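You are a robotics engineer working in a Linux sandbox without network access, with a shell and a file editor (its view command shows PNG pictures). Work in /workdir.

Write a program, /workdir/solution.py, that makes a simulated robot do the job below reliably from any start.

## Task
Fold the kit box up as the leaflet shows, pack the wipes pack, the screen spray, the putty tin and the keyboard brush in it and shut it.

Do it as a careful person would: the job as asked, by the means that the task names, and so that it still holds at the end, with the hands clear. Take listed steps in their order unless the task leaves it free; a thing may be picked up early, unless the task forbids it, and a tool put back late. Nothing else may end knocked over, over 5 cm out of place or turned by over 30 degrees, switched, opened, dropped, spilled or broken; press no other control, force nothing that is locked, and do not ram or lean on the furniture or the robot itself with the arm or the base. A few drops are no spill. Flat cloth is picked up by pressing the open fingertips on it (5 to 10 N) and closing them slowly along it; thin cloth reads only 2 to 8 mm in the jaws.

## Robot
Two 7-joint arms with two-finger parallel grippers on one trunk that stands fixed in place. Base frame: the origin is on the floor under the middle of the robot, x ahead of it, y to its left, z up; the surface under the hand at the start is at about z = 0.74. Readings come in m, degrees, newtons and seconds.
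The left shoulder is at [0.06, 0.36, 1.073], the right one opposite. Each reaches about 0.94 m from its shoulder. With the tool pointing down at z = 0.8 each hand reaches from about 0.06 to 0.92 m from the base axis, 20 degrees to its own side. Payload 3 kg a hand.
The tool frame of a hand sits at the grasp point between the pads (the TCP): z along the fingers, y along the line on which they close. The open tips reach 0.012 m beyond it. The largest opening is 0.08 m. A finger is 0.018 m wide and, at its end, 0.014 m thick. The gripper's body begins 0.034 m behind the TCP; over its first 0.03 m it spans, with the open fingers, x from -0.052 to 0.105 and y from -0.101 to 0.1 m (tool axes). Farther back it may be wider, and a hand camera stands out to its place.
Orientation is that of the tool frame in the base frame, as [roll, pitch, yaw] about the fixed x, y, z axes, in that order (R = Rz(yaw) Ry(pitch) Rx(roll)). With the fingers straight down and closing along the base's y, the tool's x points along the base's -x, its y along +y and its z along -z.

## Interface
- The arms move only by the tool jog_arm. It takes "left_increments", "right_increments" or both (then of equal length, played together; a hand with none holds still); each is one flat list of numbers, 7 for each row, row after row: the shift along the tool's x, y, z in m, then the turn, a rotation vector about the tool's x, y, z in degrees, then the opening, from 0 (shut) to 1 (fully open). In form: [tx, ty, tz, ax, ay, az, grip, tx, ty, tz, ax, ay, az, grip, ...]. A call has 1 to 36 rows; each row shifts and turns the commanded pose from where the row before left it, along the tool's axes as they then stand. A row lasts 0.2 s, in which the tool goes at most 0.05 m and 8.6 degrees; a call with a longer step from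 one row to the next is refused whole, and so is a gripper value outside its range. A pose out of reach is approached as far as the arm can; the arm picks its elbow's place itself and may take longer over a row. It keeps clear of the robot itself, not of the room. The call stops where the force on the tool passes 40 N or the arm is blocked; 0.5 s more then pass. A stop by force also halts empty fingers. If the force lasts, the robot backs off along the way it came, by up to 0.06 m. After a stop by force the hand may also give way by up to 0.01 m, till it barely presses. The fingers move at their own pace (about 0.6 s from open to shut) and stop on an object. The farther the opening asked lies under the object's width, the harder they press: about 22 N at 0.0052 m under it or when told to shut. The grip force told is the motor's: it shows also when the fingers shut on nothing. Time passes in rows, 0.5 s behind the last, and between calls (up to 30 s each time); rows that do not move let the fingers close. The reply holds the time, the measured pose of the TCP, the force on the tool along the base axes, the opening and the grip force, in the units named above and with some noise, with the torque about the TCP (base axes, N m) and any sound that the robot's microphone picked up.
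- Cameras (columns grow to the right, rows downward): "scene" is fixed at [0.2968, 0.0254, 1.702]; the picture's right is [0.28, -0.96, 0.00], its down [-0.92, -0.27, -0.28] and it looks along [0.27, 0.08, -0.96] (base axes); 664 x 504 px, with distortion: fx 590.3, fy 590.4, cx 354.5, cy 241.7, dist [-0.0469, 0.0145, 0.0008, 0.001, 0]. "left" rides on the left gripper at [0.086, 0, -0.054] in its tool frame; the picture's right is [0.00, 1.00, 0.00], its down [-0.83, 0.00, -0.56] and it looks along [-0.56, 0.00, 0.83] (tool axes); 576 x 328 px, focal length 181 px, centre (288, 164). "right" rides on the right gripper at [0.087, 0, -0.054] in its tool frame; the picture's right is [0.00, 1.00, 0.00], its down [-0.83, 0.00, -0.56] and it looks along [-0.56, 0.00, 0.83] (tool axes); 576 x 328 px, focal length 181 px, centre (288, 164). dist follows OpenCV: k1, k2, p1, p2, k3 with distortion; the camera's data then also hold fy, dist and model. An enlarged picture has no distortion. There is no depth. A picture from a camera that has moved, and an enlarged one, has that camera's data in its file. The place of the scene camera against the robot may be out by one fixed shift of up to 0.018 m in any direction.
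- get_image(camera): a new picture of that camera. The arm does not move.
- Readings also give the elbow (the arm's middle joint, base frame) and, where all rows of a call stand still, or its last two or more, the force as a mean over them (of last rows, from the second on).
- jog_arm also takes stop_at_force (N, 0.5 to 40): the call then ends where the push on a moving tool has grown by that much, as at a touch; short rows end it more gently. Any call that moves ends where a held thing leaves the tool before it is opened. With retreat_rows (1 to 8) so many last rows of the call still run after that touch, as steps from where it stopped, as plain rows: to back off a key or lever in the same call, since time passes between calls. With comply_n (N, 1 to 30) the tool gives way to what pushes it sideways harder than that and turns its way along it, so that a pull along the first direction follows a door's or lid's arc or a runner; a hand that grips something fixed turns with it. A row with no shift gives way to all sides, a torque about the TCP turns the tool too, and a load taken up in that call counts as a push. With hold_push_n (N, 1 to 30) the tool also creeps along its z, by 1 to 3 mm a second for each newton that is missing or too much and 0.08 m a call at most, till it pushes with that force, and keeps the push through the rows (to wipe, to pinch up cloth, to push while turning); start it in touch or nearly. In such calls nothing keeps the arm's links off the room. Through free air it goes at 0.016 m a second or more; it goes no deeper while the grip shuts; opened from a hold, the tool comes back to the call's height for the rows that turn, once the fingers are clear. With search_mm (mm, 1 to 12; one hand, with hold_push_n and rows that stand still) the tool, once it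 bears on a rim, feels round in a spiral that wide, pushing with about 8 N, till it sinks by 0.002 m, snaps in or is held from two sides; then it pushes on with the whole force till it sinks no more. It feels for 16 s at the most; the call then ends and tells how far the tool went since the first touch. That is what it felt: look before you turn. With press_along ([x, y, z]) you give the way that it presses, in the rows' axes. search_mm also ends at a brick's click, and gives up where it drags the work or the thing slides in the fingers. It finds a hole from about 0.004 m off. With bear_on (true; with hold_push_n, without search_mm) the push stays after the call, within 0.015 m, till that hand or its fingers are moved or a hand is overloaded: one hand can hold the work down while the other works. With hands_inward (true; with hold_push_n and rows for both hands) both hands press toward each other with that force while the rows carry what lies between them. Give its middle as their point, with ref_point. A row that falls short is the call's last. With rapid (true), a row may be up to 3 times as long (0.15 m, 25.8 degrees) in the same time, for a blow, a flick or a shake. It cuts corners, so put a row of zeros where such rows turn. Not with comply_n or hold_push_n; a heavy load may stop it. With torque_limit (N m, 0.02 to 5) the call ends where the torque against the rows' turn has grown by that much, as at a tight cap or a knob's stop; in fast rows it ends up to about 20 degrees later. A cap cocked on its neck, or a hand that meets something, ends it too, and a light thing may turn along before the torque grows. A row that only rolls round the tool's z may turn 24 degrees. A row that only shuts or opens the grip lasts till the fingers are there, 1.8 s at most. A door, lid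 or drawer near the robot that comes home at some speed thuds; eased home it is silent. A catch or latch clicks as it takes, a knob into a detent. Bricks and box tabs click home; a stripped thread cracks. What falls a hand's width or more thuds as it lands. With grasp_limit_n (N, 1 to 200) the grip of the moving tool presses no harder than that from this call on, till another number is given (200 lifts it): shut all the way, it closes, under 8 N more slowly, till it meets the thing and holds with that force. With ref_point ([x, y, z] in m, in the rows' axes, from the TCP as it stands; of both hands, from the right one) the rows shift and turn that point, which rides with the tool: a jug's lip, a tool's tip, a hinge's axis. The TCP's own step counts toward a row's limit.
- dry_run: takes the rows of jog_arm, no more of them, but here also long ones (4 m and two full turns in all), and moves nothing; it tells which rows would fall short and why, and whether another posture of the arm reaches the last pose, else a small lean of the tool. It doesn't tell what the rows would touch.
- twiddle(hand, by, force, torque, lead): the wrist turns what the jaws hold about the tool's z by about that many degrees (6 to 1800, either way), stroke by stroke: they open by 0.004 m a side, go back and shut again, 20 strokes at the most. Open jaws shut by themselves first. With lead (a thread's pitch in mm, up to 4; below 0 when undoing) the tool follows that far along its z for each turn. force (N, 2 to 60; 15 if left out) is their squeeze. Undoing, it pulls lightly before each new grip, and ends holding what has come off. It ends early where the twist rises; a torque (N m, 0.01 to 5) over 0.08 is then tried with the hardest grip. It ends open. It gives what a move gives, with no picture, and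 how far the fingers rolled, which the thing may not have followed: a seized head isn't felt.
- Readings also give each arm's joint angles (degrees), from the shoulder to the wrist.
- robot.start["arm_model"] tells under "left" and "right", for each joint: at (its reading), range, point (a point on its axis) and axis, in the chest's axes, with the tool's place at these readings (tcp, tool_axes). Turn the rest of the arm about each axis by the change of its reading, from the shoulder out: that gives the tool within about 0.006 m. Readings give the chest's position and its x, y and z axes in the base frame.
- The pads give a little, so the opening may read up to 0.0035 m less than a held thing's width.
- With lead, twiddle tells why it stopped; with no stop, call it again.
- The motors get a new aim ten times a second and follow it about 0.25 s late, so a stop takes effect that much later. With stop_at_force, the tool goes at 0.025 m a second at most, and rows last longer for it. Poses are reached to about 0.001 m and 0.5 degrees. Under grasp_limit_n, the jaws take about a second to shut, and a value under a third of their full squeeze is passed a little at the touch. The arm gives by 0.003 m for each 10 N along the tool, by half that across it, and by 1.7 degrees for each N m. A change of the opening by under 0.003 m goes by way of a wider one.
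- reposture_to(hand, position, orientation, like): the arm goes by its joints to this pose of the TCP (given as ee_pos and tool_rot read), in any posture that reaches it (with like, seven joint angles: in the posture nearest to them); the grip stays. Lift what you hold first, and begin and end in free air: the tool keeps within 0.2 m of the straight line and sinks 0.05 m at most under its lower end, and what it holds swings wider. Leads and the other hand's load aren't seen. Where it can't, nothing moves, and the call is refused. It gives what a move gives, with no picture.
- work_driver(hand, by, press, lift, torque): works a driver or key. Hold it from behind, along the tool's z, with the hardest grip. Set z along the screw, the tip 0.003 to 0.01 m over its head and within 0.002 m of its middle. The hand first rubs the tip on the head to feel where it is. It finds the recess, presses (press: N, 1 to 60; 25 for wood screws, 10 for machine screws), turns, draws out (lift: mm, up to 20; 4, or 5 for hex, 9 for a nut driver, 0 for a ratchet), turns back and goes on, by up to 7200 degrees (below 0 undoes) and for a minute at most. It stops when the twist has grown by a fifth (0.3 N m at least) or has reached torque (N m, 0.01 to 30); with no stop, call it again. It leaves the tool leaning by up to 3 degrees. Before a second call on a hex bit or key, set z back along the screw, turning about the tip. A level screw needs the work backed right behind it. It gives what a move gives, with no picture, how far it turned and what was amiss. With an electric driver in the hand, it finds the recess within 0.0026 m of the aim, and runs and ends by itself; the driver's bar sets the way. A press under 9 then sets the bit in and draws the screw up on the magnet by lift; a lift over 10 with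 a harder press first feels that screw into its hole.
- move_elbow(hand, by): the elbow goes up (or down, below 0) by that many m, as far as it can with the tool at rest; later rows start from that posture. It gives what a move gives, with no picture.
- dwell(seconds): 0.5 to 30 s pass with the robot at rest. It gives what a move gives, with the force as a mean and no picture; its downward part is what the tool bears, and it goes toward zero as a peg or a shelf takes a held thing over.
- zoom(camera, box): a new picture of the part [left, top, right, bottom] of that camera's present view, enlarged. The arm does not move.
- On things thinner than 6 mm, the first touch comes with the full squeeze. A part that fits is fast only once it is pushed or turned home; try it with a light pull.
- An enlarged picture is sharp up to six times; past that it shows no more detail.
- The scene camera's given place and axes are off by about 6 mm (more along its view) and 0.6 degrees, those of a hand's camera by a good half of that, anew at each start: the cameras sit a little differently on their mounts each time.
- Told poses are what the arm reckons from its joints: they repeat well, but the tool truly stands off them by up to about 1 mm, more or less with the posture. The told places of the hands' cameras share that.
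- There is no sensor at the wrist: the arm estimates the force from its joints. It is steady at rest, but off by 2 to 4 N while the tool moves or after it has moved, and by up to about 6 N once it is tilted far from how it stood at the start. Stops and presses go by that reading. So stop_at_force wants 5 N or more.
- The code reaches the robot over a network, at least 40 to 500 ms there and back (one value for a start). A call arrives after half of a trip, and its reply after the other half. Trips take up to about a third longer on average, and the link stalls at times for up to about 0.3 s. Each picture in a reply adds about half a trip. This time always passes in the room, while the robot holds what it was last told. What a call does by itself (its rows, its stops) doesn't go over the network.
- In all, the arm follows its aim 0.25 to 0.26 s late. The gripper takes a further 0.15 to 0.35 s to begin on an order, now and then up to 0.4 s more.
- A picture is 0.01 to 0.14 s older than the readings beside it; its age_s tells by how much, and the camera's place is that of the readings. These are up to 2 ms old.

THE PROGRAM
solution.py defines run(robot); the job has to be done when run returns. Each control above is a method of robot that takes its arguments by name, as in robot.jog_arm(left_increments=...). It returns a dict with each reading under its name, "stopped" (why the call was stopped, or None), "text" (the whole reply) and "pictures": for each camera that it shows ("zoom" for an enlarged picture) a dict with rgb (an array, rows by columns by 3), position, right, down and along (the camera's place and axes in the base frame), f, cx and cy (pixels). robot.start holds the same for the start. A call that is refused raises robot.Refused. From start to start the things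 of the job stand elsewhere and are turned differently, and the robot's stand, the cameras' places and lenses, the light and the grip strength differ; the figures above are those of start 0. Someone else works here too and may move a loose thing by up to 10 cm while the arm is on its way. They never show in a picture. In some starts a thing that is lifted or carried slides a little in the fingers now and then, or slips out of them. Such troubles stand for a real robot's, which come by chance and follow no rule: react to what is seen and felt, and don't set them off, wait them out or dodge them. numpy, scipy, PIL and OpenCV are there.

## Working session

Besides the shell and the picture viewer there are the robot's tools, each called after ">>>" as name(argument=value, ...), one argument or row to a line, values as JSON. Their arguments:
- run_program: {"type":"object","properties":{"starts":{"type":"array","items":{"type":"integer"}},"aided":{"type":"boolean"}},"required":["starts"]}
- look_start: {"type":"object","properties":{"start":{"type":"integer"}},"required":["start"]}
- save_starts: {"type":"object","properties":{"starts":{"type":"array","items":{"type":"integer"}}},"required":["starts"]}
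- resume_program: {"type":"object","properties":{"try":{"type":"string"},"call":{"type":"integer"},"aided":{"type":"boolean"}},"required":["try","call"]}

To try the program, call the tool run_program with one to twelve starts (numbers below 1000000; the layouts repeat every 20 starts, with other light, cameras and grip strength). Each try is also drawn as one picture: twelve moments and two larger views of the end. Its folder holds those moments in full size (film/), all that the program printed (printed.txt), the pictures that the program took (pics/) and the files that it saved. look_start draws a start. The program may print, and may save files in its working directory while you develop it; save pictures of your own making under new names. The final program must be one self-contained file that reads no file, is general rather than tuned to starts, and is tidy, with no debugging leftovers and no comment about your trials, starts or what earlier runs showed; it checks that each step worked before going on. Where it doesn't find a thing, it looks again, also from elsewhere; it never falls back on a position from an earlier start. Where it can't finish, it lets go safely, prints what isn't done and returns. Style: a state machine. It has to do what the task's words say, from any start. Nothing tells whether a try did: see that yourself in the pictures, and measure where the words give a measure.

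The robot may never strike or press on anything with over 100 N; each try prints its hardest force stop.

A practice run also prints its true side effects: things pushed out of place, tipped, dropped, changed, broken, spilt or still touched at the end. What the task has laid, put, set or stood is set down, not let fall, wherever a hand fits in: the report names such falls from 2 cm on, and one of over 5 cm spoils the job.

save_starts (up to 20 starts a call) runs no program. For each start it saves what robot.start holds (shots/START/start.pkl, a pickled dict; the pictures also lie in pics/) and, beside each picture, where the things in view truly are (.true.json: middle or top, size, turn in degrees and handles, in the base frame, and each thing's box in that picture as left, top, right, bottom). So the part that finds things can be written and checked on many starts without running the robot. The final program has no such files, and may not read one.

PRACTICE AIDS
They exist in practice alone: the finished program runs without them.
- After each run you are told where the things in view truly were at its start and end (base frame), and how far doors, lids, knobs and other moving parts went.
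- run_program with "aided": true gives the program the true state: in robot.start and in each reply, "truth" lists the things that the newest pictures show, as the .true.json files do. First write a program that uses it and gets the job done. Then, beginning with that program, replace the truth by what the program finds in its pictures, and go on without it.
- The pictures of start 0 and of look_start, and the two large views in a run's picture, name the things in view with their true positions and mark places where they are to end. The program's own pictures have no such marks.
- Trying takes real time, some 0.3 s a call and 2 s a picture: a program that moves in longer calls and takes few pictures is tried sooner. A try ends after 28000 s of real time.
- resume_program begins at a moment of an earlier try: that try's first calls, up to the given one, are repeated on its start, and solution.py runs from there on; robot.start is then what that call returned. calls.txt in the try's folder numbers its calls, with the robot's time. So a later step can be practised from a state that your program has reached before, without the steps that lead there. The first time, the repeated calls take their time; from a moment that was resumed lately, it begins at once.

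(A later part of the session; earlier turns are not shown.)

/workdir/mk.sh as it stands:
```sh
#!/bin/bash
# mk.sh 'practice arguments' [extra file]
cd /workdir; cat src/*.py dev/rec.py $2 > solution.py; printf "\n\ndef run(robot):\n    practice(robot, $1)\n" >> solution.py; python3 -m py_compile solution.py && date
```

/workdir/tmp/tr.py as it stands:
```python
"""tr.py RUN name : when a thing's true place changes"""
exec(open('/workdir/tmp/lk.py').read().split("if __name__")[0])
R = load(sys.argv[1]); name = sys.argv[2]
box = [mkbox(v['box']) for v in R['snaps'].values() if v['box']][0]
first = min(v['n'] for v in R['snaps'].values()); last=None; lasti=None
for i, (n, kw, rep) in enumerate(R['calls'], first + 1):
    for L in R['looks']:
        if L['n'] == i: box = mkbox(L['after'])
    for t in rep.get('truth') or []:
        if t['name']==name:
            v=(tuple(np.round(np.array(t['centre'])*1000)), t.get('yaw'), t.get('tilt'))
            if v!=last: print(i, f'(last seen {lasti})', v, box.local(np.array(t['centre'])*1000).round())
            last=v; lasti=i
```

```bash
cd /workdir; python3 tmp/cl.py 098_start21 407 430 | cut -c1-220
```

```text
407 jog8 F[-0 -79.3 66.6][-5 -2 26]w80 D[-81.4 281.6 72.4][-1 0 1]w80 box=[0 1 1] fbe=82 fla=95 fro=90 fs=89 inn=91 lid=-1 nbe=88 nlw=44 ns=90 rim=88 tilt=0
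408 jog18 F[0.1 -79.3 66.6][-5 -2 26]w80 D[-79.8 41.5 131.6][-2 2 0]w80 box=[0 1 2] fla=95 flw=91 fro=90 fs=89 inn=91 lid=28 nbe=90 nlw=44 ns=90 rim=88 tilt=0
409 jog10 F[0.4 -79.3 66.6][-5 -2 26]w80 D[-40.6 35.5 129.4][-5 2 1]w80 box=[1 1 1] fla=95 flw=91 fro=90 fs=89 inn=91 lid=29 nbe=90 nlw=96 ns=90 rim=88 tilt=0
410 jog7 F[0.8 -79.1 66.6][-4 -1 26]w80 D[-39.6 0.3 90.1][-7 1 1]w80 bac=90 box=[1 1 1] fla=95 flw=91 fro=90 inn=91 lid=61 nbe=90 nlw=96 ns=90 rim=88 tilt=0
411 jog4 F[0.9 -79.2 66.6][-2 -2 25]w80 D[-45.4 7.2 103.6][-2 2 1]w80 box=[1 1 1] fla=95 flw=91 fro=90 fs=89 inn=90 lid=62 nbe=90 nlw=87 ns=90 rim=89 tilt=0
412 jog8 F[0.4 -103.9 70.3][-2 -2 -0]w80 D[-44.9 7.2 103.5][-1 2 -0]w80 bac=90 box=[1 1 1] fla=95 flw=91 fro=89 inn=90 lid=62 nbe=90 nlw=87 ns=90 rim=89 tilt=0
413 jog3 F[0.4 -103.7 70.3][-2 -2 -0]w80 D[-44.4 1.4 94 ][-1 1 0]w80 bac=90 box=[3 0 1] fla=95 flw=91 fro=89 inn=90 lid=69 nbe=90 nlw=87 ns=89 rim=89 tilt=0
414 jog7 F[-0 -82.3 69 ][-3 -1 -0]w80 D[-44.3 1.4 94.2][-2 1 1]w80 bac=90 box=[3 0 1] fla=106 flw=91 fro=89 inn=90 lid=68 nbe=90 nlw=87 ns=89 rim=89 tilt=0
415 jog4 F[-0.1 -82.4 68.8][-3 -2 -2]w80 D[-43.8 -2.7 80.3][-1 1 4]w80 bac=90 box=[3 -1 1] fla=116 flw=91 fro=89 inn=90 lid=77 nbe=90 nlw=88 ns=89 rim=89 tilt=0
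416 jog7 F[0.1 -143.8 125.4][-1 -1 0]w80 D[-45 -2.7 78.9][-1 0 1]w80 bac=90 box=[3 -1 1] fla=97 flw=91 fro=89 inn=90 lid=78 nbe=90 nlw=88 ns=89 rim=89 tilt=0
417 jog4 F[0.2 -143.7 125.4][-1 -1 0]w80 D[-45.1 -4.8 62.1][-1 -0 2]w80 bac=90 box=[3 -1 1] fla=95 flw=91 fro=89 inn=90 lid=90 nbe=90 nlw=88 ns=89 rim=89 tilt=0
418 jog21 F[0.2 -143.7 125.4][-0 -1 -0]w80 D[-45.2 -4.8 59.7][-1 -0 3]w80 bac=90 box=[3 -1 1] fla=95 flw=91 fro=89 inn=90 lid=92 nbe=90 nlw=88 ns=89 rim=89 tilt=0
419 jog3 F[0.2 -143.7 125.4][-1 -1 -0]w80 D[-44.7 -4.3 71.3][-1 1 -1]w80
420 jog8 F[0.2 -143.7 125.4][-2 -2 -0]w80 D[-1.5 210.8 191.5][-1 -1 -0]w80 bac=90 box=[3 -1 1] fla=95 flw=91 fro=89 fs=89 inn=90 lid=92 nlw=88 ns=89 rim=89 tilt=0
421 jog7 F[0.6 -81.4 66.1][0 -1 2]w80 D[-1 210.5 191 ][-2 -0 0]w80
422 jog4 F[0.5 -80.6 64 ][-1 -3 12]w80 D[-1.2 210.7 191.1][-2 -0 0]w80 bac=90 box=[3 -1 1] fla=95 flw=91 fro=90 fs=89 inn=90 lid=92 nlw=88 ns=89 rim=89 tilt=0
423 jog3 F[0.5 -80.4 63.9][-4 -4 22]w80 D[-1.4 210.6 191.2][-1 -0 1]w80
424 jog2 F[-0.2 -81.2 76.4][1 -1 0]w80 D[-1 210.7 191 ][-1 0 0]w80 bac=90 box=[3 -1 1] fla=95 flw=91 fro=89 fs=89 inn=90 lid=92 nlw=88 ns=89 rim=89 tilt=0
425 jog4 F[-0.3 -70.2 192 ][-1 -1 -0]w80 D[-1 210.6 191 ][-2 -0 0]w80
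```

```bash
cd /workdir && cp -r src tmp/src_098 && ./mk.sh "tries=4"
```

```text
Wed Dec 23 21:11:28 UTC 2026
```

>>> run_program(
  starts=[23,26,32,35,37,22],
  aided=true,
)

```text
start 23: the program ran to its end; ended at 761 s after 442 calls; force stops 1, the hardest at 40 N; side effects: none; picture: runs/099_start23/film.png
truly, at the start (base frame, m): kit box middle [0.422, -0.013, 0.741], turned 18.0 degrees; wipes pack middle [0.614, 0.031, 0.75], turned 116.0 degrees; kit box inside top [0.421, -0.011, 0.743], turned 18.0 degrees; screen spray middle [0.608, 0.134, 0.75], turned -77.0 degrees; putty tin middle [0.513, -0.254, 0.75], turned 88.0 degrees; keyboard brush middle [0.638, -0.227, 0.749], turned -102.0 degrees; kit box right back ear middle [0.487, 0.122, 0.741], turned to 0.0 degrees (shut 90.0, open 0.0); kit box right lid wing middle [0.444, 0.221, 0.741], turned to 0.0 degrees (shut 90.0, open 0.0); kit box right side middle [0.521, 0.019, 0.741], turned to -0.0 degrees (shut 90.0, open 0.0); kit box back wall middle [0.388, 0.09, 0.741], turned to -0.0 degrees (shut 90.0, open 0.0); box leaflet middle [0.812, 0.033, 0.873], turned -93.0 degrees; kit box lid middle [0.356, 0.189, 0.741], turned to 0.0 degrees (shut 90.0, open 0.0); kit box right front ear middle [0.555, -0.085, 0.741], turned to -0.0 degrees (shut 90.0, open 0.0); folded teal t-shirt middle [0.464, -0.479, 0.769], turned -89.0 degrees; folded teal t-shirt middle [0.469, -0.472, 0.75], turned -91.0 degrees; kit box lid flap middle [0.325, 0.283, 0.741], turned to 0.0 degrees (shut 90.0, open 0.0)
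truly, at the end (base frame, m): kit box inside top [0.514, -0.13, 0.743], turned -7.0 degrees; kit box wall top middle [0.504, -0.212, 0.79], turned to 94.1 degrees (shut 90.0, open 0.0); kit box lid middle [0.515, -0.127, 0.787], turned to 92.1 degrees (shut 90.0, open 0.0); kit box inner wall middle [0.504, -0.208, 0.766], turned to 85.1 degrees (shut 90.0, open 0.0); kit box front wall middle [0.503, -0.215, 0.766], turned to 89.4 degrees (shut 90.0, open 0.0); kit box lid flap middle [0.505, -0.201, 0.764], turned to 98.1 degrees (shut 90.0, open 0.0); kit box left lid wing middle [0.44, -0.119, 0.768], turned to 87.8 degrees (shut 90.0, open 0.0); kit box left side middle [0.436, -0.121, 0.766], turned to 89.8 degrees (shut 90.0, open 0.0); kit box right side middle [0.592, -0.141, 0.766], turned to 89.8 degrees (shut 90.0, open 0.0); kit box back wall middle [0.525, -0.048, 0.766], turned to 90.4 degrees (shut 90.0, open 0.0); box leaflet middle [0.812, 0.033, 0.873], turned -93.0 degrees; folded teal t-shirt middle [0.464, -0.479, 0.769], turned -89.0 degrees; folded teal t-shirt middle [0.469, -0.472, 0.75], turned -91.0 degrees
truly, parts that move: kit box right back ear turns from 90 (shut) to 0 (open) degrees: 0 at the start, -53.9 to 168.2 on the way, 84.7 at the end; kit box right lid wing turns from 90 (shut) to 0 (open) degrees: 0 at the start, 0 to 172 on the way, 92.8 at the end; kit box right side turns from 90 (shut) to 0 (open) degrees: -0 at the start, -0 to 155 on the way, 89.8 at the end; kit box back wall turns from 90 (shut) to 0 (open) degrees: -0 at the start, -5.5 to 90.5 on the way, 90.4 at the end; kit box lid turns from 90 (shut) to 0 (open) degrees: 0 at the start, -3.4 to 92.1 on the way, 92.1 at the end; kit box right front ear turns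 from 90 (shut) to 0 (open) degrees: -0 at the start, -53.4 to 139.5 on the way, 89.6 at the end; kit box lid flap turns from 90 (shut) to 0 (open) degrees: 0 at the start, 0 to 172 on the way, 98.1 at the end; kit box inner wall turns from 90 (shut) to 0 (open) degrees: 0 at the start, 0 to 110.7 on the way, 85.1 at the end
crease lid flaps: a move ended early: stopped in row 1 (right hand): the force on the tool passed its limit at 40 N (the readings are from after the stop); the commanded pose is now the measured one
TROUBLE crease_lid_flaps a move ended early: stopped in row 1 (right hand): the force on the tool passed its limit at 40 N (the readings are from after the stop); the commanded pose is now the measured one
su0 pb15 ssw15 fsw70 ffe84 sfw102 rfw118 lfw123 mr141 fbe161 slf179 clf228!(gap19) ts251 mr254 fbe271 slf282 clf285 rbw296 pt315 pt327 cp333 pt336 pt349 cp355 pt358 pt370 cp376 pt379 pt391 cp397 tts400 tw412 sl426 cl439

start 26: the program ran to its end; ended at 839 s after 463 calls; force stops 0; side effects: kit box lid is still touched; picture: runs/099_start26/film.png
truly, at the start (base frame, m): kit box middle [0.437, 0.152, 0.741], turned -19.0 degrees; wipes pack middle [0.673, 0.162, 0.75], turned -25.0 degrees; kit box inside top [0.437, 0.153, 0.743], turned -19.0 degrees; screen spray middle [0.684, 0.266, 0.75], turned -118.0 degrees; putty tin middle [0.668, -0.069, 0.75], turned -42.0 degrees; keyboard brush middle [0.586, 0.046, 0.749], turned 2.0 degrees; kit box left back ear middle [0.374, 0.288, 0.741], turned to 0.0 degrees (shut 90.0, open 0.0); kit box back wall middle [0.472, 0.255, 0.741], turned to -0.0 degrees (shut 90.0, open 0.0); kit box left lid wing middle [0.418, 0.386, 0.741], turned to 0.0 degrees (shut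 90.0, open 0.0); kit box lid middle [0.506, 0.352, 0.741], turned to -0.0 degrees (shut 90.0, open 0.0); kit box left side middle [0.339, 0.185, 0.741], turned to -0.0 degrees (shut 90.0, open 0.0); kit box right back ear middle [0.57, 0.22, 0.741], turned to 0.0 degrees (shut 90.0, open 0.0); kit box right lid wing middle [0.595, 0.325, 0.741], turned to 0.0 degrees (shut 90.0, open 0.0); kit box lid flap middle [0.538, 0.446, 0.741], turned to -0.0 degrees (shut 90.0, open 0.0); kit box right side middle [0.535, 0.118, 0.741], turned to -0.0 degrees (shut 90.0, open 0.0); kit box inner wall middle [0.383, -0.004, 0.741], turned to -0.0 degrees (shut 90.0, open 0.0)
truly, at the end (base frame, m): kit box left lid wing middle [0.456, -0.024, 0.78], turned to 87.6 degrees (shut 90.0, open 0.0); kit box lid middle [0.531, -0.025, 0.798], turned to 86.7 degrees (shut 90.0, open 0.0); kit box left side middle [0.451, -0.026, 0.766], turned to 89.1 degrees (shut 90.0, open 0.0); kit box lid flap middle [0.525, -0.102, 0.786], turned to 98.2 degrees (shut 90.0, open 0.0); kit box wall top middle [0.525, -0.113, 0.791], turned to 89.3 degrees (shut 90.0, open 0.0); kit box front wall middle [0.524, -0.116, 0.766], turned to 89.4 degrees (shut 90.0, open 0.0); kit box back wall middle [0.537, 0.053, 0.766], turned to 87.6 degrees (shut 90.0, open 0.0); kit box right lid wing middle [0.604, -0.035, 0.78], turned to 92.5 degrees (shut 90.0, open 0.0); kit box right side middle [0.61, -0.038, 0.766], turned to 89.2 degrees (shut 90.0, open 0.0); folded teal t-shirt middle [0.514, -0.379, 0.769], turned -89.0 degrees; folded teal t-shirt middle [0.519, -0.373, 0.75], turned -91.0 degrees; box leaflet middle [0.865, 0.107, 0.873], turned -95.0 degrees
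truly, parts that move: kit box left back ear turns from 90 (shut) to 0 (open) degrees: 0 at the start, -47.6 to 172 on the way, 89.4 at the end; kit box back wall turns from 90 (shut) to 0 (open) degrees: -0 at the start, -7.8 to 90.5 on the way, 87.6 at the end; kit box left lid wing turns from 90 (shut) to 0 (open) degrees: 0 at the start, 0 to 103.1 on the way, 87.6 at the end; kit box lid turns from 90 (shut) to 0 (open) degrees: -0 at the start, -3 to 86.9 on the way, 86.7 at the end; kit box left side turns from 90 (shut) to 0 (open) degrees: -0 at the start, -0 to 153.1 on the way, 89.1 at the end; kit box right back ear turns from 90 (shut) to 0 (open) degrees: 0 at the start, -38.9 to 172 on the way, 89.3 at the end; kit box right lid wing turns from 90 (shut) to 0 (open) degrees: 0 at the start, -0.1 to 172 on the way, 92.5 at the end; kit box lid flap turns from 90 (shut) to 0 (open) degrees: -0 at the start, -0.4 to 172 on the way, 98.2 at the end
shut lid: a move ended early: stopped in row 4 (left hand): the force on the tool changed by as much as was asked; the commanded pose now lies on the row's line, as far along as the tool got
shut lid: a move ended early: stopped in row 4 (left hand): the force on the tool changed by as much as was asked; the commanded pose now lies on the row's line, as far along as the tool got
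shut lid: a move ended early: stopped in row 4 (left hand): the force on the tool changed by as much as was asked; the commanded pose now lies on the row's line, as far along as the tool got
TROUBLE shut_lid a move ended early: stopped in row 4 (left hand): the force on the tool changed by as much as was asked; the commanded pose now lies on the row's line, as far along as the tool got
TROUBLE shut_lid a move ended early: stopped in row 4 (left hand): the force on the tool changed by as much as was asked; the commanded pose now lies on the row's line, as far along as the tool got
TROUBLE shut_lid a move ended early: stopped in row 4 (left hand): the force on the tool changed by as much as was asked; the commanded pose now lies on the row's line, as far along as the tool got
TROUBLE shut_lid a move ended early: stopped in row 4 (left hand): the force on the tool changed by as much as was asked; the commanded pose now lies on the row's line, as far along as the tool got
su0 pb15 ssw27 fsw61 ffe75 sfw93 rfw121 lfw127 mr150 fbe169 slf187 clf235(gap18) rbw258 pt277 pt289 cp295 pt298 pt314 cp320 pt323 pt335 cp341 pt344 cw347 cp366 pt369 pt381 cp387 tts390 tw402 sl416! ts423 rl426 sl430! ts437 rl440 sl444! ts451 rl454 sl458!

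start 32: the program ran to its end; ended at 658 s after 392 calls; force stops 0; side effects: none; picture: runs/099_start32/film.png
truly, at the start (base frame, m): kit box middle [0.458, 0.203, 0.741], turned 161.0 degrees; wipes pack middle [0.649, 0.096, 0.75], turned -141.0 degrees; kit box inside top [0.457, 0.202, 0.743], turned 161.0 degrees; screen spray middle [0.734, 0.301, 0.75], turned -113.0 degrees; putty tin middle [0.682, -0.079, 0.75], turned -61.0 degrees; keyboard brush middle [0.639, -0.175, 0.749], turned 162.0 degrees; kit box left lid wing middle [0.475, -0.031, 0.741], turned to 0.0 degrees (shut 90.0, open 0.0); kit box lid flap middle [0.355, -0.09, 0.741], turned to 0.0 degrees (shut 90.0, open 0.0); kit box left back ear middle [0.52, 0.067, 0.741], turned to 0.0 degrees (shut 90.0, open 0.0); kit box lid middle [0.388, 0.003, 0.741], turned to 0.0 degrees (shut 90.0, open 0.0); kit box front wall middle [0.494, 0.306, 0.741], turned to -0.0 degrees (shut 90.0, open 0.0); kit box wall top middle [0.503, 0.332, 0.741], turned to -0.0 degrees (shut 90.0, open 0.0); kit box inner wall middle [0.512, 0.358, 0.741], turned to -0.0 degrees (shut 90.0, open 0.0); kit box left front ear middle [0.592, 0.273, 0.741], turned to -0.0 degrees (shut 90.0, open 0.0); kit box right front ear middle [0.396, 0.341, 0.741], turned to -0.0 degrees (shut 90.0, open 0.0); kit box left side middle [0.556, 0.169, 0.741], turned to -0.0 degrees (shut 90.0, open 0.0)
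truly, at the end (base frame, m): kit box inside top [0.506, 0.151, 0.743], turned -173.0 degrees; kit box wall top middle [0.495, 0.233, 0.791], turned to 88.0 degrees (shut 90.0, open 0.0); kit box lid middle [0.506, 0.148, 0.787], turned to 92.1 degrees (shut 90.0, open 0.0); kit box inner wall middle [0.496, 0.229, 0.767], turned to 91.2 degrees (shut 90.0, open 0.0); kit box front wall middle [0.495, 0.236, 0.766], turned to 89.4 degrees (shut 90.0, open 0.0); kit box right lid wing middle [0.431, 0.141, 0.768], turned to 87.8 degrees (shut 90.0, open 0.0); kit box right side middle [0.427, 0.142, 0.766], turned to 89.5 degrees (shut 90.0, open 0.0); kit box left side middle [0.584, 0.163, 0.766], turned to 89.9 degrees (shut 90.0, open 0.0); kit box back wall middle [0.516, 0.069, 0.766], turned to 90.4 degrees (shut 90.0, open 0.0); box leaflet middle [0.867, -0.001, 0.873], turned -82.0 degrees; folded teal t-shirt middle [0.514, -0.43, 0.769], turned -89.0 degrees; folded teal t-shirt middle [0.519, -0.423, 0.75], turned -91.0 degrees
truly, parts that move: kit box left lid wing turns from 90 (shut) to 0 (open) degrees: 0 at the start, 0 to 172 on the way, 92.2 at the end; kit box lid flap turns from 90 (shut) to 0 (open) degrees: 0 at the start, 0 to 172 on the way, 97.8 at the end; kit box left back ear turns from 90 (shut) to 0 (open) degrees: 0 at the start, -40.2 to 170.2 on the way, 85.3 at the end; kit box lid turns from 90 (shut) to 0 (open) degrees: 0 at the start, -2.2 to 92.1 on the way, 92.1 at the end; kit box front wall turns from 90 (shut) to 0 (open) degrees: -0 at the start, -0 to 90.5 on the way, 89.4 at the end; kit box wall top turns from 90 (shut) to 0 (open) degrees: -0 at the start, -0 to 97.3 on the way, 88 at the end; kit box inner wall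 turns from 90 (shut) to 0 (open) degrees: -0 at the start, -0 to 110 on the way, 91.2 at the end; kit box left front ear turns from 90 (shut) to 0 (open) degrees: -0 at the start, -39.7 to 139.9 on the way, 89.6 at the end

su0 pb15 ssw38 fsw74 ffe88 sfw106 rfw124 lfw129 mr142 fbe158 slf176 clf226(gap18) rbw249 pt268 pt280 cp286 pt289 pt301 cp307 pt310 pt322 cp328 pt331 pt343 cp349 tts352 tw364 sl377 cl389

start 35: the program ran to its end; ended at 594 s after 362 calls; force stops 0; side effects: none; picture: runs/099_start35/film.png
truly, at the start (base frame, m): kit box middle [0.556, -0.095, 0.741], turned 22.0 degrees; wipes pack middle [0.729, 0.03, 0.75], turned -102.0 degrees; kit box inside top [0.556, -0.094, 0.743], turned 22.0 degrees; screen spray middle [0.626, 0.234, 0.75], turned 144.0 degrees; putty tin middle [0.761, -0.228, 0.75], turned -134.0 degrees; keyboard brush middle [0.789, -0.095, 0.749], turned 40.0 degrees; kit box left front ear middle [0.502, -0.236, 0.741], turned to -0.0 degrees (shut 90.0, open 0.0); kit box front wall middle [0.597, -0.196, 0.741], turned to -0.0 degrees (shut 90.0, open 0.0); kit box wall top middle [0.608, -0.222, 0.741], turned to -0.0 degrees (shut 90.0, open 0.0); kit box left side middle [0.46, -0.134, 0.741], turned to -0.0 degrees (shut 90.0, open 0.0); kit box inner wall middle [0.618, -0.247, 0.741], turned to 0.0 degrees (shut 90.0, open 0.0); kit box right front ear middle [0.693, -0.158, 0.741], turned to -0.0 degrees (shut 90.0, open 0.0); kit box left back ear middle [0.42, -0.034, 0.741], turned to 0.0 degrees (shut 90.0, open 0.0); kit box right side middle [0.652, -0.056, 0.741], turned to -0.0 degrees (shut 90.0, open 0.0); kit box back wall middle [0.515, 0.005, 0.741], turned to -0.0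 degrees (shut 90.0, open 0.0); kit box right lid wing middle [0.562, 0.14, 0.741], turned to 0.0 degrees (shut 90.0, open 0.0)
truly, at the end (base frame, m): kit box middle [0.537, -0.076, 0.741], turned -91.0 degrees; wipes pack middle [0.729, 0.03, 0.75], turned -102.0 degrees; kit box inside top [0.539, -0.076, 0.743], turned -91.0 degrees; screen spray middle [0.626, 0.234, 0.75], turned 144.0 degrees; putty tin middle [0.567, -0.132, 0.753], turned 117.0 degrees; keyboard brush middle [0.506, -0.114, 0.752], turned -92.0 degrees; kit box lid flap middle [0.784, -0.078, 0.867], turned to 97.7 degrees (shut 90.0, open 0.0); kit box left lid wing middle [0.727, 0.01, 0.823], turned to 45.4 degrees (shut 90.0, open 0.0); kit box lid middle [0.73, -0.078, 0.81], turned to -1.0 degrees (shut 90.0, open 0.0); kit box right lid wing middle [0.722, -0.151, 0.827], turned to 92.1 degrees (shut 90.0, open 0.0); kit box wall top middle [0.456, -0.075, 0.791], turned to 88.7 degrees (shut 90.0, open 0.0); kit box inner wall middle [0.46, -0.075, 0.766], turned to 90.5 degrees (shut 90.0, open 0.0); kit box front wall middle [0.453, -0.075, 0.766], turned to 89.4 degrees (shut 90.0, open 0.0); kit box right side middle [0.537, -0.154, 0.766], turned to 90.9 degrees (shut 90.0, open 0.0); kit box back wall middle [0.642, -0.077, 0.755], turned to 32.7 degrees (shut 90.0, open 0.0); kit box left back ear middle [0.619, -0.025, 0.766], turned to 89.3 degrees (shut 90.0, open 0.0)
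truly, parts that move: kit box left front ear turns from 90 (shut) to 0 (open) degrees: -0 at the start, -30.3 to 139.7 on the way, 89.6 at the end; kit box front wall turns from 90 (shut) to 0 (open) degrees: -0 at the start, -0 to 90.5 on the way, 89.4 at the end; kit box wall top turns from 90 (shut) to 0 (open) degrees: -0 at the start, -0 to 97.5 on the way, 88.7 at the end; kit box left side turns from 90 (shut) to 0 (open) degrees: -0 at the start, -0.1 to 148.9 on the way, 89.4 at the end; kit box inner wall turns from 90 (shut) to 0 (open) degrees: 0 at the start, 0 to 109.2 on the way, 90.5 at the end; kit box right front ear turns from 90 (shut) to 0 (open) degrees: -0 at the start, -37.6 to 139.8 on the way, 89.6 at the end; kit box left back ear turns from 90 (shut) to 0 (open) degrees: 0 at the start, -30.9 to 172 on the way, 89.3 at the end; kit box right side turns from 90 (shut) to 0 (open) degrees: -0 at the start, -0 to 150.6 on the way, 90.9 at the end
check packing: the putty tin does not lie in its place
check packing: the box is not where it was
take stock: a move ended early: out of reach
TROUBLE check_packing the putty tin does not lie in its place
TROUBLE check_packing the box is not where it was
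TROUBLE take_stock a move ended early: out of reach
TROUBLE take_stock a move ended early: out of reach
su0 pb15 ssw15 fsw53 ffe67 sfw85 rfw102 lfw107 mr123 fbe143 slf162 clf211(gap18) rbw234 pt254 pt290 cp296 pt299 pt311 cp317! ts322 cp325 pt328 pt339 cp345! ts350! ts358!(gap-13)

start 37: the program ran to its end; ended at 683 s after 395 calls; force stops 0; side effects: none; picture: runs/099_start37/film.png
truly, at the start (base frame, m): kit box middle [0.511, -0.153, 0.741], turned 10.0 degrees; wipes pack middle [0.717, 0.173, 0.75], turned -102.0 degrees; kit box inside top [0.511, -0.152, 0.743], turned 10.0 degrees; screen spray middle [0.767, 0.058, 0.75], turned -106.0 degrees; putty tin middle [0.742, -0.188, 0.75], turned 74.0 degrees; keyboard brush middle [0.698, -0.086, 0.749], turned 112.0 degrees; kit box front wall middle [0.531, -0.26, 0.741], turned to -0.0 degrees (shut 90.0, open 0.0); kit box right lid wing middle [0.564, 0.076, 0.741], turned to 0.0 degrees (shut 90.0, open 0.0); kit box wall top middle [0.536, -0.288, 0.741], turned to -0.0 degrees (shut 90.0, open 0.0); kit box left front ear middle [0.429, -0.28, 0.741], turned to -0.0 degrees (shut 90.0, open 0.0); kit box lid flap middle [0.455, 0.153, 0.741], turned to 0.0 degrees (shut 90.0, open 0.0); kit box inner wall middle [0.541, -0.315, 0.741], turned to 0.0 degrees (shut 90.0, open 0.0); kit box left side middle [0.409, -0.172, 0.741], turned to -0.0 degrees (shut 90.0, open 0.0); kit box right front ear middle [0.633, -0.243, 0.741], turned to -0.0 degrees (shut 90.0, open 0.0); kit box right side middle [0.613, -0.135, 0.741], turned to -0.0 degrees (shut 90.0, open 0.0); kit box lid middle [0.473, 0.056, 0.741], turned to 0.0 degrees (shut 90.0, open 0.0)
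truly, at the end (base frame, m): kit box inside top [0.499, -0.166, 0.743], turned -7.0 degrees; kit box wall top middle [0.489, -0.248, 0.791], turned to 89.7 degrees (shut 90.0, open 0.0); kit box lid middle [0.5, -0.163, 0.787], turned to 92.1 degrees (shut 90.0, open 0.0); kit box inner wall middle [0.489, -0.244, 0.766], turned to 89.4 degrees (shut 90.0, open 0.0); kit box front wall middle [0.488, -0.251, 0.766], turned to 89.4 degrees (shut 90.0, open 0.0); kit box left lid wing middle [0.425, -0.155, 0.768], turned to 87.8 degrees (shut 90.0, open 0.0); kit box left side middle [0.42, -0.157, 0.766], turned to 89.5 degrees (shut 90.0, open 0.0); kit box right side middle [0.578, -0.177, 0.766], turned to 89.6 degrees (shut 90.0, open 0.0); kit box back wall middle [0.51, -0.084, 0.766], turned to 90.4 degrees (shut 90.0, open 0.0); folded teal t-shirt middle [0.564, -0.53, 0.769], turned -89.0 degrees; folded teal t-shirt middle [0.569, -0.523, 0.75], turned -91.0 degrees; box leaflet middle [0.937, -0.047, 0.873], turned -89.0 degrees
truly, parts that move: kit box front wall turns from 90 (shut) to 0 (open) degrees: -0 at the start, -0 to 90.5 on the way, 89.4 at the end; kit box right lid wing turns from 90 (shut) to 0 (open) degrees: 0 at the start, 0 to 172 on the way, 92.2 at the end; kit box wall top turns from 90 (shut) to 0 (open) degrees: -0 at the start, -0 to 97 on the way, 89.7 at the end; kit box left front ear turns from 90 (shut) to 0 (open) degrees: -0 at the start, -18.4 to 141.2 on the way, 89.6 at the end; kit box lid flap turns from 90 (shut) to 0 (open) degrees: 0 at the start, 0 to 172 on the way, 97.9 at the end; kit box inner wall turns from 90 (shut) to 0 (open) degrees: 0 at the start, 0 to 107 on the way, 89.4 at the end; kit box left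 side turns from 90 (shut) to 0 (open) degrees: -0 at the start, -0.1 to 144.5 on the way, 89.5 at the end; kit box right front ear turns from 90 (shut) to 0 (open) degrees: -0 at the start, -51.5 to 137.6 on the way, 89.6 at the end
pack thing: a move ended early: stopped in row 9 (left hand): the held thing left the tool; the commanded pose is now the measured one
TROUBLE pack_thing a move ended early: stopped in row 9 (left hand): the held thing left the tool; the commanded pose is now the measured one
su0 pb15 ssw15 fsw53 ffe67 sfw86 rfw103 lfw108 mr122 fbe138 slf157 clf205(gap19) rbw228 pt248 pt260 cp266 pt269 pt281 cp287 pt290 pt302 cp308 pt311 pt323! ts326 cp329 pt332 pt344 cp350 tts353 tw366 sl380 cl392

start 22: the program ran to its end; ended at 667 s after 378 calls; force stops 0; side effects: none; picture: runs/099_start22/film.png
truly, at the start (base frame, m): kit box middle [0.528, 0.044, 0.741], turned 30.0 degrees; wipes pack middle [0.736, 0.197, 0.75], turned 42.0 degrees; kit box inside top [0.527, 0.046, 0.743], turned 30.0 degrees; screen spray middle [0.747, 0.323, 0.75], turned 133.0 degrees; putty tin middle [0.744, -0.018, 0.75], turned 27.0 degrees; keyboard brush middle [0.758, 0.065, 0.749], turned -41.0 degrees; kit box left front ear middle [0.494, -0.103, 0.741], turned to -0.0 degrees (shut 90.0, open 0.0); kit box right lid wing middle [0.5, 0.277, 0.741], turned to 0.0 degrees (shut 90.0, open 0.0); kit box inner wall middle [0.611, -0.098, 0.741], turned to 0.0 degrees (shut 90.0, open 0.0); kit box wall top middle [0.597, -0.074, 0.741], turned to -0.0 degrees (shut 90.0, open 0.0); kit box front wall middle [0.583, -0.05, 0.741], turned to -0.0 degrees (shut 90.0, open 0.0); folded teal t-shirt middle [0.564, -0.379, 0.769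], turned -89.0 degrees; kit box lid flap middle [0.371, 0.313, 0.741], turned to 0.0 degrees (shut 90.0, open 0.0); folded teal t-shirt middle [0.569, -0.373, 0.75], turned -91.0 degrees; kit box right back ear middle [0.563, 0.19, 0.741], turned to 0.0 degrees (shut 90.0, open 0.0); kit box lid middle [0.421, 0.228, 0.741], turned to -0.0 degrees (shut 90.0, open 0.0)
truly, at the end (base frame, m): kit box wall top middle [0.521, -0.137, 0.79], turned to 91.9 degrees (shut 90.0, open 0.0); kit box lid middle [0.532, -0.052, 0.787], turned to 92.1 degrees (shut 90.0, open 0.0); kit box inner wall middle [0.522, -0.133, 0.766], turned to 87.3 degrees (shut 90.0, open 0.0); kit box front wall middle [0.521, -0.14, 0.766], turned to 89.4 degrees (shut 90.0, open 0.0); kit box right lid wing middle [0.605, -0.064, 0.768], turned to 92.4 degrees (shut 90.0, open 0.0); kit box left lid wing middle [0.457, -0.045, 0.768], turned to 87.8 degrees (shut 90.0, open 0.0); kit box left side middle [0.453, -0.047, 0.766], turned to 89.5 degrees (shut 90.0, open 0.0); kit box right side middle [0.61, -0.067, 0.766], turned to 89.5 degrees (shut 90.0, open 0.0); kit box back wall middle [0.542, 0.026, 0.766], turned to 90.4 degrees (shut 90.0, open 0.0); folded teal t-shirt middle [0.564, -0.379, 0.769], turned -89.0 degrees; folded teal t-shirt middle [0.569, -0.373, 0.75], turned -91.0 degrees; box leaflet middle [0.927, 0.093, 0.873], turned -89.0 degrees
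truly, parts that move: kit box left front ear turns from 90 (shut) to 0 (open) degrees: -0 at the start, -35.1 to 137.1 on the way, 89.6 at the end; kit box right lid wing turns from 90 (shut) to 0 (open) degrees: 0 at the start, -0.1 to 172 on the way, 92.4 at the end; kit box inner wall turns from 90 (shut) to 0 (open) degrees: 0 at the start, 0 to 109.7 on the way, 87.3 at the end; kit box wall top turns from 90 (shut) to 0 (open) degrees: -0 at the start, -0 to 97 on the way, 91.9 at the end; kit box front wall turns from 90 (shut) to 0 (open) degrees: -0 at the start, -0 to 90.5 on the way, 89.4 at the end; kit box lid flap turns from 90 (shut) to 0 (open) degrees: 0 at the start, 0 to 172 on the way, 98.2 at the end; kit box right back ear turns from 90 (shut) to 0 (open) degrees: 0 at the start, -40.3 to 172 on the way, 86.6 at the end; kit box lid turns from 90 (shut) to 0 (open) degrees: -0 at the start, -2.8 to 92.1 on the way, 92.1 at the end

su0 pb15 ssw15 fsw53 ffe67 sfw86 rfw102 lfw107 mr121 fbe141 slf160 clf208(gap17) rbw231 pt251 pt263 cp269 pt272 pt284 cp290 pt293 pt305 cp311 pt314 pt326 cp332 tts335 tw348 sl362 cl375
```

```bash
cd /workdir; python3 tmp/cl.py 099_start26 402 432 | cut -c1-200; grep "look #4[012]" runs/099_start26/log.txt | cut -c1-200
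```

```text
403 jog1 F[-0.6 -79.7 112.1][2 -1 0]w30 D[10.3 207.3 192.6][-0 0 -1]w80 box=[-2 1 1] fla=98 flw=93 fro=89 fs=89 inn=92 lid=-1 nfe=90 nlw=48 ns=89 rim=87 tilt=0
404 jog12 F[0.3 -80.5 101.6][1 -3 -0]w80 D[0 319.8 242.1][-1 0 -2]w80 bac=33 box=[-2 1 1] fbe=84 fla=98 fro=89 fs=89 inn=92 nbe=90 nfe=90 ns=89 rim=87 tilt=0
407 jog3 F[-0.5 -79.8 69.1][1 -1 2]w80 D[-1.1 318.4 242.1][-1 0 -1]w80 bac=33 box=[-3 -0 1] fbe=84 fla=98 fro=89 fs=89 inn=92 lid=-1 nbe=90 ns=89 rim=87 tilt=0
408 jog4 F[-0.3 -79.4 67.2][-0 -2 13]w80 D[-1.3 318.4 242.2][-1 -0 -1]w80 bac=33 box=[-3 -0 1] fbe=84 fla=98 fro=90 fs=89 inn=92 lid=-1 nbe=90 ns=89 rim=87 tilt=0
409 jog4 F[-0.3 -79.1 66.9][-1 -2 22]w80 D[-1.5 318.4 242.4][-1 -0 -1]w80
410 jog2 F[-0.3 -79 66.8][-3 -4 28]w80 D[-1.7 318.6 242.4][-1 -0 -1]w80
411 jog8 F[-0.1 -79 66.7][-2 -4 26]w80 D[-81.8 268.6 104.3][0 0 -1]w80 box=[-2 0 1] fbe=84 fla=98 fro=90 fs=89 inn=91 lid=-1 nbe=90 nlw=48 ns=89 rim=88 tilt=0
412 jog16 F[0 -78.9 66.7][-0 -1 29]w80 D[-83.1 39.7 130.4][1 1 -0]w80 box=[-2 0 1] fla=98 flw=93 fro=90 fs=89 inn=90 lid=30 nbe=90 nlw=47 ns=89 rim=89 tilt=0
413 jog11 F[0.2 -79.1 66.6][2 -2 26]w80 D[-40.2 36.1 128 ][-5 3 -1]w80 box=[-2 0 2] fla=98 flw=93 fro=90 fs=89 inn=90 lid=30 nbe=90 nlw=100 ns=89 rim=89 tilt=0
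414 jog7 F[0.3 -78.7 66.7][0 -2 25]w80 D[-39 1.7 88.8][-5 3 0]w80 bac=90 box=[-2 0 2] fla=98 flw=93 fro=90 inn=90 lid=63 nbe=90 nlw=103 ns=89 rim=89 tilt=0
415 jog4 F[0.4 -78.7 66.7][2 -2 25]w80 D[-45.1 8.2 103.2][-0 -1 -1]w80 bac=90 box=[-2 0 1] fla=98 flw=93 fro=90 inn=90 lid=64 nbe=90 nlw=87 ns=89 rim=89 tilt=0
416 jog8 F[-0.1 -103.2 70.3][3 -2 0]w80 D[-44.4 8.4 103 ][-0 0 -1]w80 bac=90 box=[-2 0 1] fla=98 flw=93 fro=89 inn=90 lid=64 nbe=90 nlw=87 ns=89 rim=89 tilt=0
417 jog3 F[-0 -103.3 70 ][2 -2 -0]w80 D[-45 1.3 93.1][-1 1 -0]w80 bac=90 box=[-2 -2 1] fla=98 flw=93 fro=89 inn=90 lid=71 nbe=90 nlw=87 ns=89 rim=89 tilt=0
418 jog7 F[-0.5 -81.2 69.4][0 -3 0]w80 D[-44.9 1.4 93.2][0 1 -0]w80 bac=90 box=[-2 -2 1] fla=114 flw=93 fro=89 inn=90 lid=71 nbe=90 nlw=87 ns=89 rim=89 tilt=0
419 jog4 F[-0.4 -81.3 68.7][1 -4 -1]w80 D[-44.8 -2.9 80.5][-0 3 5]w80 bac=90 box=[-2 -2 1] fla=129 flw=93 fro=89 inn=90 lid=79 nbe=90 nlw=88 ns=89 rim=89 tilt=0
420 jog7 F[-0.4 -144.2 125.4][2 -3 0]w80 D[-45 -2.9 78 ][-0 -0 2]w80 bac=90 box=[-2 -2 1] fla=98 flw=93 fro=89 inn=90 lid=81 nbe=90 nlw=88 ns=89 rim=89 tilt=0
421 jog4 F[-0.4 -144.1 125.3][1 -3 1]w80 D[-44.1 -4.3 73.7][-2 1 4]w80 bac=90 box=[-2 -3 1] fla=98 flw=93 fro=89 inn=90 lid=84 nbe=90 nlw=88 ns=89 rim=89 tilt=0
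422 jog9 F[-0.3 -144 125.2][2 -2 1]w80 D[-43.4 -3.2 200.9][0 0 -2]w80 box=[-2 -3 1] fla=98 flw=93 fro=89 fs=89 inn=90 lid=71 nbe=89 nlw=87 ns=89 rim=89 tilt=0
423 jog6 F[-0.3 -143.9 201.7][2 0 -0]w80 D[-43.2 -3.1 200.7][0 0 -2]w80 bac=85 box=[-2 -3 1] fla=98 flw=93 fro=89 inn=90 lid=71 nbe=89 nlw=87 ns=89 rim=89 tilt=0
424 jog7 F[0.5 -70.4 234.2][1 -2 0]w80 D[2.3 212 231.6][-1 -1 -1]w80 bac=85 box=[-2 -3 1] fla=98 flw=93 fro=89 fs=89 inn=90 lid=71 nlw=87 ns=89 rim=89 tilt=0
427 jog5 F[-0.9 -143.4 125.1][2 -3 0]w80 D[-47.7 44.7 148.2][1 -0 -1]w80 bac=85 box=[-2 1 1] fla=98 flw=93 fro=89 fs=89 lid=71 nlw=87 ns=89 rim=89 tilt=0
430 jog11 F[0.3 -113.9 69.3][1 -1 1]w80 D[-45.1 5.6 104.3][-0 -0 -1]w80 bac=85 box=[0 -0 1] fbe=89 fla=98 flw=93 fro=89 fs=89 lid=72 nbe=89 nlw=87 ns=89 rim=89 tilt=0
431 jog3 F[0.3 -113.7 69.3][2 -1 0]w80 D[-45.1 1.6 94.2][-0 0 1]w80 bac=86 box=[0 -0 1] fbe=89 fla=98 flw=92 fro=89 fs=89 lid=76 nbe=89 nlw=87 ns=89 rim=89 tilt=0
432 jog9 F[-0.1 -81.4 69.2][1 -2 0]w80 D[-45.1 1.9 94 ][0 1 -0]w80 bac=86 box=[0 -0 1] fbe=89 fla=105 flw=92 fro=89 fs=89 lid=76 nbe=89 nlw=87 ns=89 rim=89 tilt=0
  look #402 sh0.94/357 at 533,-39,-6 err[ 2.  -1.1] 0.2 ri=90/87 ba=32 fl=87/98 fbe=89 fw=91/93 nbe=88 nw=49/48
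  look #406 sh0.92/404 at 534,-38,-6 err[3.4 0. ] 0.2 ri=90/87 ba=32/33 fl=97/98 fbe=90/84 fw=92 nbe=88/90 nw=48
  look #426 sh0.88/479 at 534,-42,-6 err[ 2.3 -0.9] 0.3 ba=84/85 li=72/71 fl=88/98 fbe=85/89 fw=94/93 nbe=84/89 nw=92/87
  look #429 sh0.80/268 at 532,-41,-5 err[-0.3  0.2] 0.6 ba=85/85 li=70/71 fl=86/98 fbe=86/89 fw=94/93 nbe=85/89 nw=93/87
```

```bash
cd /workdir && sed -n '/== raise_back/,$p' runs/099_start35/log.txt | cut -c1-220; python3 tmp/tr.py 099_start35 "putty tin"
```

```text
== raise_back_wall #234-254 t=423 gap 85('bar', 'j6') fmax 21 sw[54, 53]
  things #257 kb[273.  77.]e[1. 1.] pt[248. -55.]e[2. 2.] wp[210. 200.]e[0. 0.]
  things #269 kb[250. 143.]e[-1.  4.] pt[247. -56.]e[1. 2.] ss[103. 403.]e[-0.  1.] wp[210. 201.]e[1. 1.]
  things #282 kb[220. 129.]e[-1.  3.] ss[103. 403.]e[-1.  1.] wp[210. 202.]e[1. 2.]
  things #285 kb[220. 129.]e[-1.  3.] ss[103. 407.]e[-0.  5.] wp[209. 202.]e[-0.  3.]
== pick_thing #254-290 t=469 gap 401('bar', 'bar') fmax 9 sw[55, 54]
   ! 294 ["stopped in row 15 (right hand): the force on the tool changed by as much as was asked; the commanded pose now lies on the row's line, as far along as the tool got"]
== pack_thing #290-296 t=480 gap 483('bar', 'bar') fmax 4 sw[55, 37]
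  look #299 sh0.85/382 at 516,-166,-1 err[-0.2  1.9] -0.1 ba=33/33 fl=78/98 fbe=87 fw=93/92 nbe=94 nw=46/45
  things #299 kb[ 41. -28.]e[2. 1.] pt[248. -54.]e[1. 3.] wp[210. 200.]e[1. 0.]
== check_packing #296-299 t=484 gap 164('block', 'block') fmax 3 sw[53, 54]
  things #302 kb[ 40. -28.]e[1. 1.] pt[248. -55.]e[2. 2.] wp[210. 200.]e[ 1. -0.]
  things #306 pt[247. -55.]e[1. 3.]
== pick_thing #299-311 t=503 gap 548('bar', 'block') fmax 3 sw[54, 49]
   ! 315 ["stopped in row 16 (right hand): the force on the tool changed by as much as was asked; the commanded pose now lies on the row's line, as far along as the tool got"]
== pack_thing #311-317 t=514 gap 431('bar', 'bar') fmax 4 sw[54, 40]
  look #320 sh0.87/396 at 518,-164,-0 err[0.5 1.3] -0.2 ba=32/33 fl=78/98 fbe=88/84 fw=93/92 nbe=94 nw=46/45
  things #320 kb[ 40. -33.]e[ 2. -0.] wp[211. 195.]e[0. 0.]
TROUBLE check_packing the putty tin does not lie in its place
 at #320 t=518 F[-4 -73 192][-1 1 -2]w80 D[-0 206 193][-1 -1 -1]w80 ba=33 fbe=84 fw=89 fw=92 fl=98 fr=89 in=90 li=-1 nw=89 nw=45 ri=89 box[-0.5 -1.3  1. ] tilt0
== check_packing #317-320 t=518 gap 165('block', 'block') fmax 3 sw[51, 55]
  look #325 sh0.91/410 at 517,-163,-0 err[0.3 1.8] -0.1 ba=33/33 fl=75/98 fbe=91/84 fw=92/92 nbe=97 nw=47/45
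== take_stock #322-325 t=522 gap 165('block', 'block') fmax 3 sw[51, 55]
  look #328 sh0.91/405 at 517,-163,-0 err[0.4 1.8] -0.1 ba=33/33 fl=76/98 fbe=91 fw=92/92 nbe=98 nw=47/45
  things #328 kb[ 40. -33.]e[2. 1.] pt[46. 35.]e[-1.  6.] wp[211. 194.]e[0. 0.]
== check_packing #325-328 t=524 gap 166('block', 'block') fmax 3 sw[51, 55]
  things #331 kb[ 39. -32.]e[2. 2.] pt[47. 26.]e[-0. -4.] wp[211. 194.]e[0. 0.]
== pick_thing #328-339 t=544 gap 466('bar', 'block') fmax 4 sw[53, 55]
   ! 343 ["stopped in row 16 (right hand): the force on the tool changed by as much as was asked; the commanded pose now lies on the row's line, as far along as the tool got"]
== pack_thing #339-345 t=558 gap 425('bar', 'bar') fmax 3 sw[53, 38]
  look #348 sh0.07/35 at 517,-163,-0 err[-19.4 -87.3] -89.1 ba=33/33 fl=76 fbe=91/87 fw=92/92 nbe=98/89 nw=47/45
TROUBLE check_packing the box is not where it was
 at #348 t=562 F[0 -68 192][1 2 0]w80 D[-1 211 193][-2 0 1]w80 ba=33 fbe=87 fw=91 fw=92 fr=89 in=90 nbe=89 nw=89 nw=45 ri=89 box[19.4 87.3  1. ] tilt0
== check_packing #345-348 t=562 gap 164('block', 'block') fmax 2 sw[51, 53]
  look #353 sh0.05/18 at 554,-131,-12 err[ 28.7 -50.6] 78.9 ba=51/33 fl=76 fbe=91/87 fw=92/92 nbe=98/89 nw=47/45
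   ! 356 ['left hand out of reach, approached as far as the arm can: row 18 (row 18: joint 7 at its end (1 is at the shoulder); short by 0.008 m and 2.0 degrees)']
TROUBLE take_stock a move ended early: out of reach
 at #356 t=579 F[104 -79 204][-1 0 -2]w80 D[-149 124 204][-0 0 0]w80 ba=33 fw=91 fl=98 fr=89 in=90 li=-1 nbe=89 nw=89 nw=45 ri=89 box[ 2. -1.  1.] tilt0
== take_stock #350-356 t=579 gap 47('strut', 'flange') fmax 4 sw[-95, 27]
   ! 359 ['left hand out of reach, approached as far as the arm can: row 2 (row 2: joint 7 at its end (1 is at the shoulder); short by 0.025 m and 7.0 degrees)']
   ! 362 ['right hand out of reach, approached as far as the arm can: row 23 (row 23: the arm would meet the other arm; short by 0.009 m and 0.0 degrees)']
TROUBLE take_stock a move ended early: out of reach
 at #362 t=594 F[27 -71 195][-2 0 -3]w80 D[-23 196 195][0 0 0]w80 ba=33 fw=91 fw=92 fl=98 fr=89 in=90 li=-1 nbe=89 nw=45 ri=89 box[ 2. -1.  1.] tilt0
== take_stock #358-362 t=594 gap -13('strut', 'flange') fmax 5 sw[-26, 21]
1 (last seen None) ((np.float64(761.0), np.float64(-228.0), np.float64(750.0)), -134.0, 0) [ 139. -202.   10.]
310 (last seen 309) ((np.float64(761.0), np.float64(-227.0), np.float64(751.0)), -134.0, 0) [246. -56.  11.]
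311 (last seen 310) ((np.float64(761.0), np.float64(-227.0), np.float64(769.0)), -134.0, 0) [246. -56.  29.]
312 (last seen 311) ((np.float64(561.0), np.float64(-139.0), np.float64(813.0)), -150.0, 0) [45. 28. 73.]
314 (last seen 313) ((np.float64(563.0), np.float64(-137.0), np.float64(812.0)), -150.0, 0) [47. 30. 72.]
315 (last seen 314) ((np.float64(564.0), np.float64(-137.0), np.float64(754.0)), -150.0, 0) [48. 30. 14.]
316 (last seen 315) ((np.float64(564.0), np.float64(-134.0), np.float64(753.0)), -149.0, 0) [48. 33. 13.]
337 (last seen 336) ((np.float64(562.0), np.float64(-134.0), np.float64(753.0)), -150.0, 0) [45. 29. 13.]
338 (last seen 337) ((np.float64(563.0), np.float64(-134.0), np.float64(753.0)), -152.0, 0) [46. 29. 13.]
339 (last seen 338) ((np.float64(564.0), np.float64(-134.0), np.float64(768.0)), -152.0, 0) [47. 29. 28.]
340 (last seen 339) ((np.float64(568.0), np.float64(-133.0), np.float64(810.0)), 117.0, 0) [51. 30. 70.]
342 (last seen 341) ((np.float64(567.0), np.float64(-132.0), np.float64(810.0)), 117.0, 0) [50. 31. 70.]
343 (last seen 342) ((np.float64(567.0), np.float64(-132.0), np.float64(754.0)), 117.0, 0) [50. 31. 14.]
344 (last seen 343) ((np.float64(567.0), np.float64(-132.0), np.float64(753.0)), 117.0, 0) [50. 31. 13.]
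```

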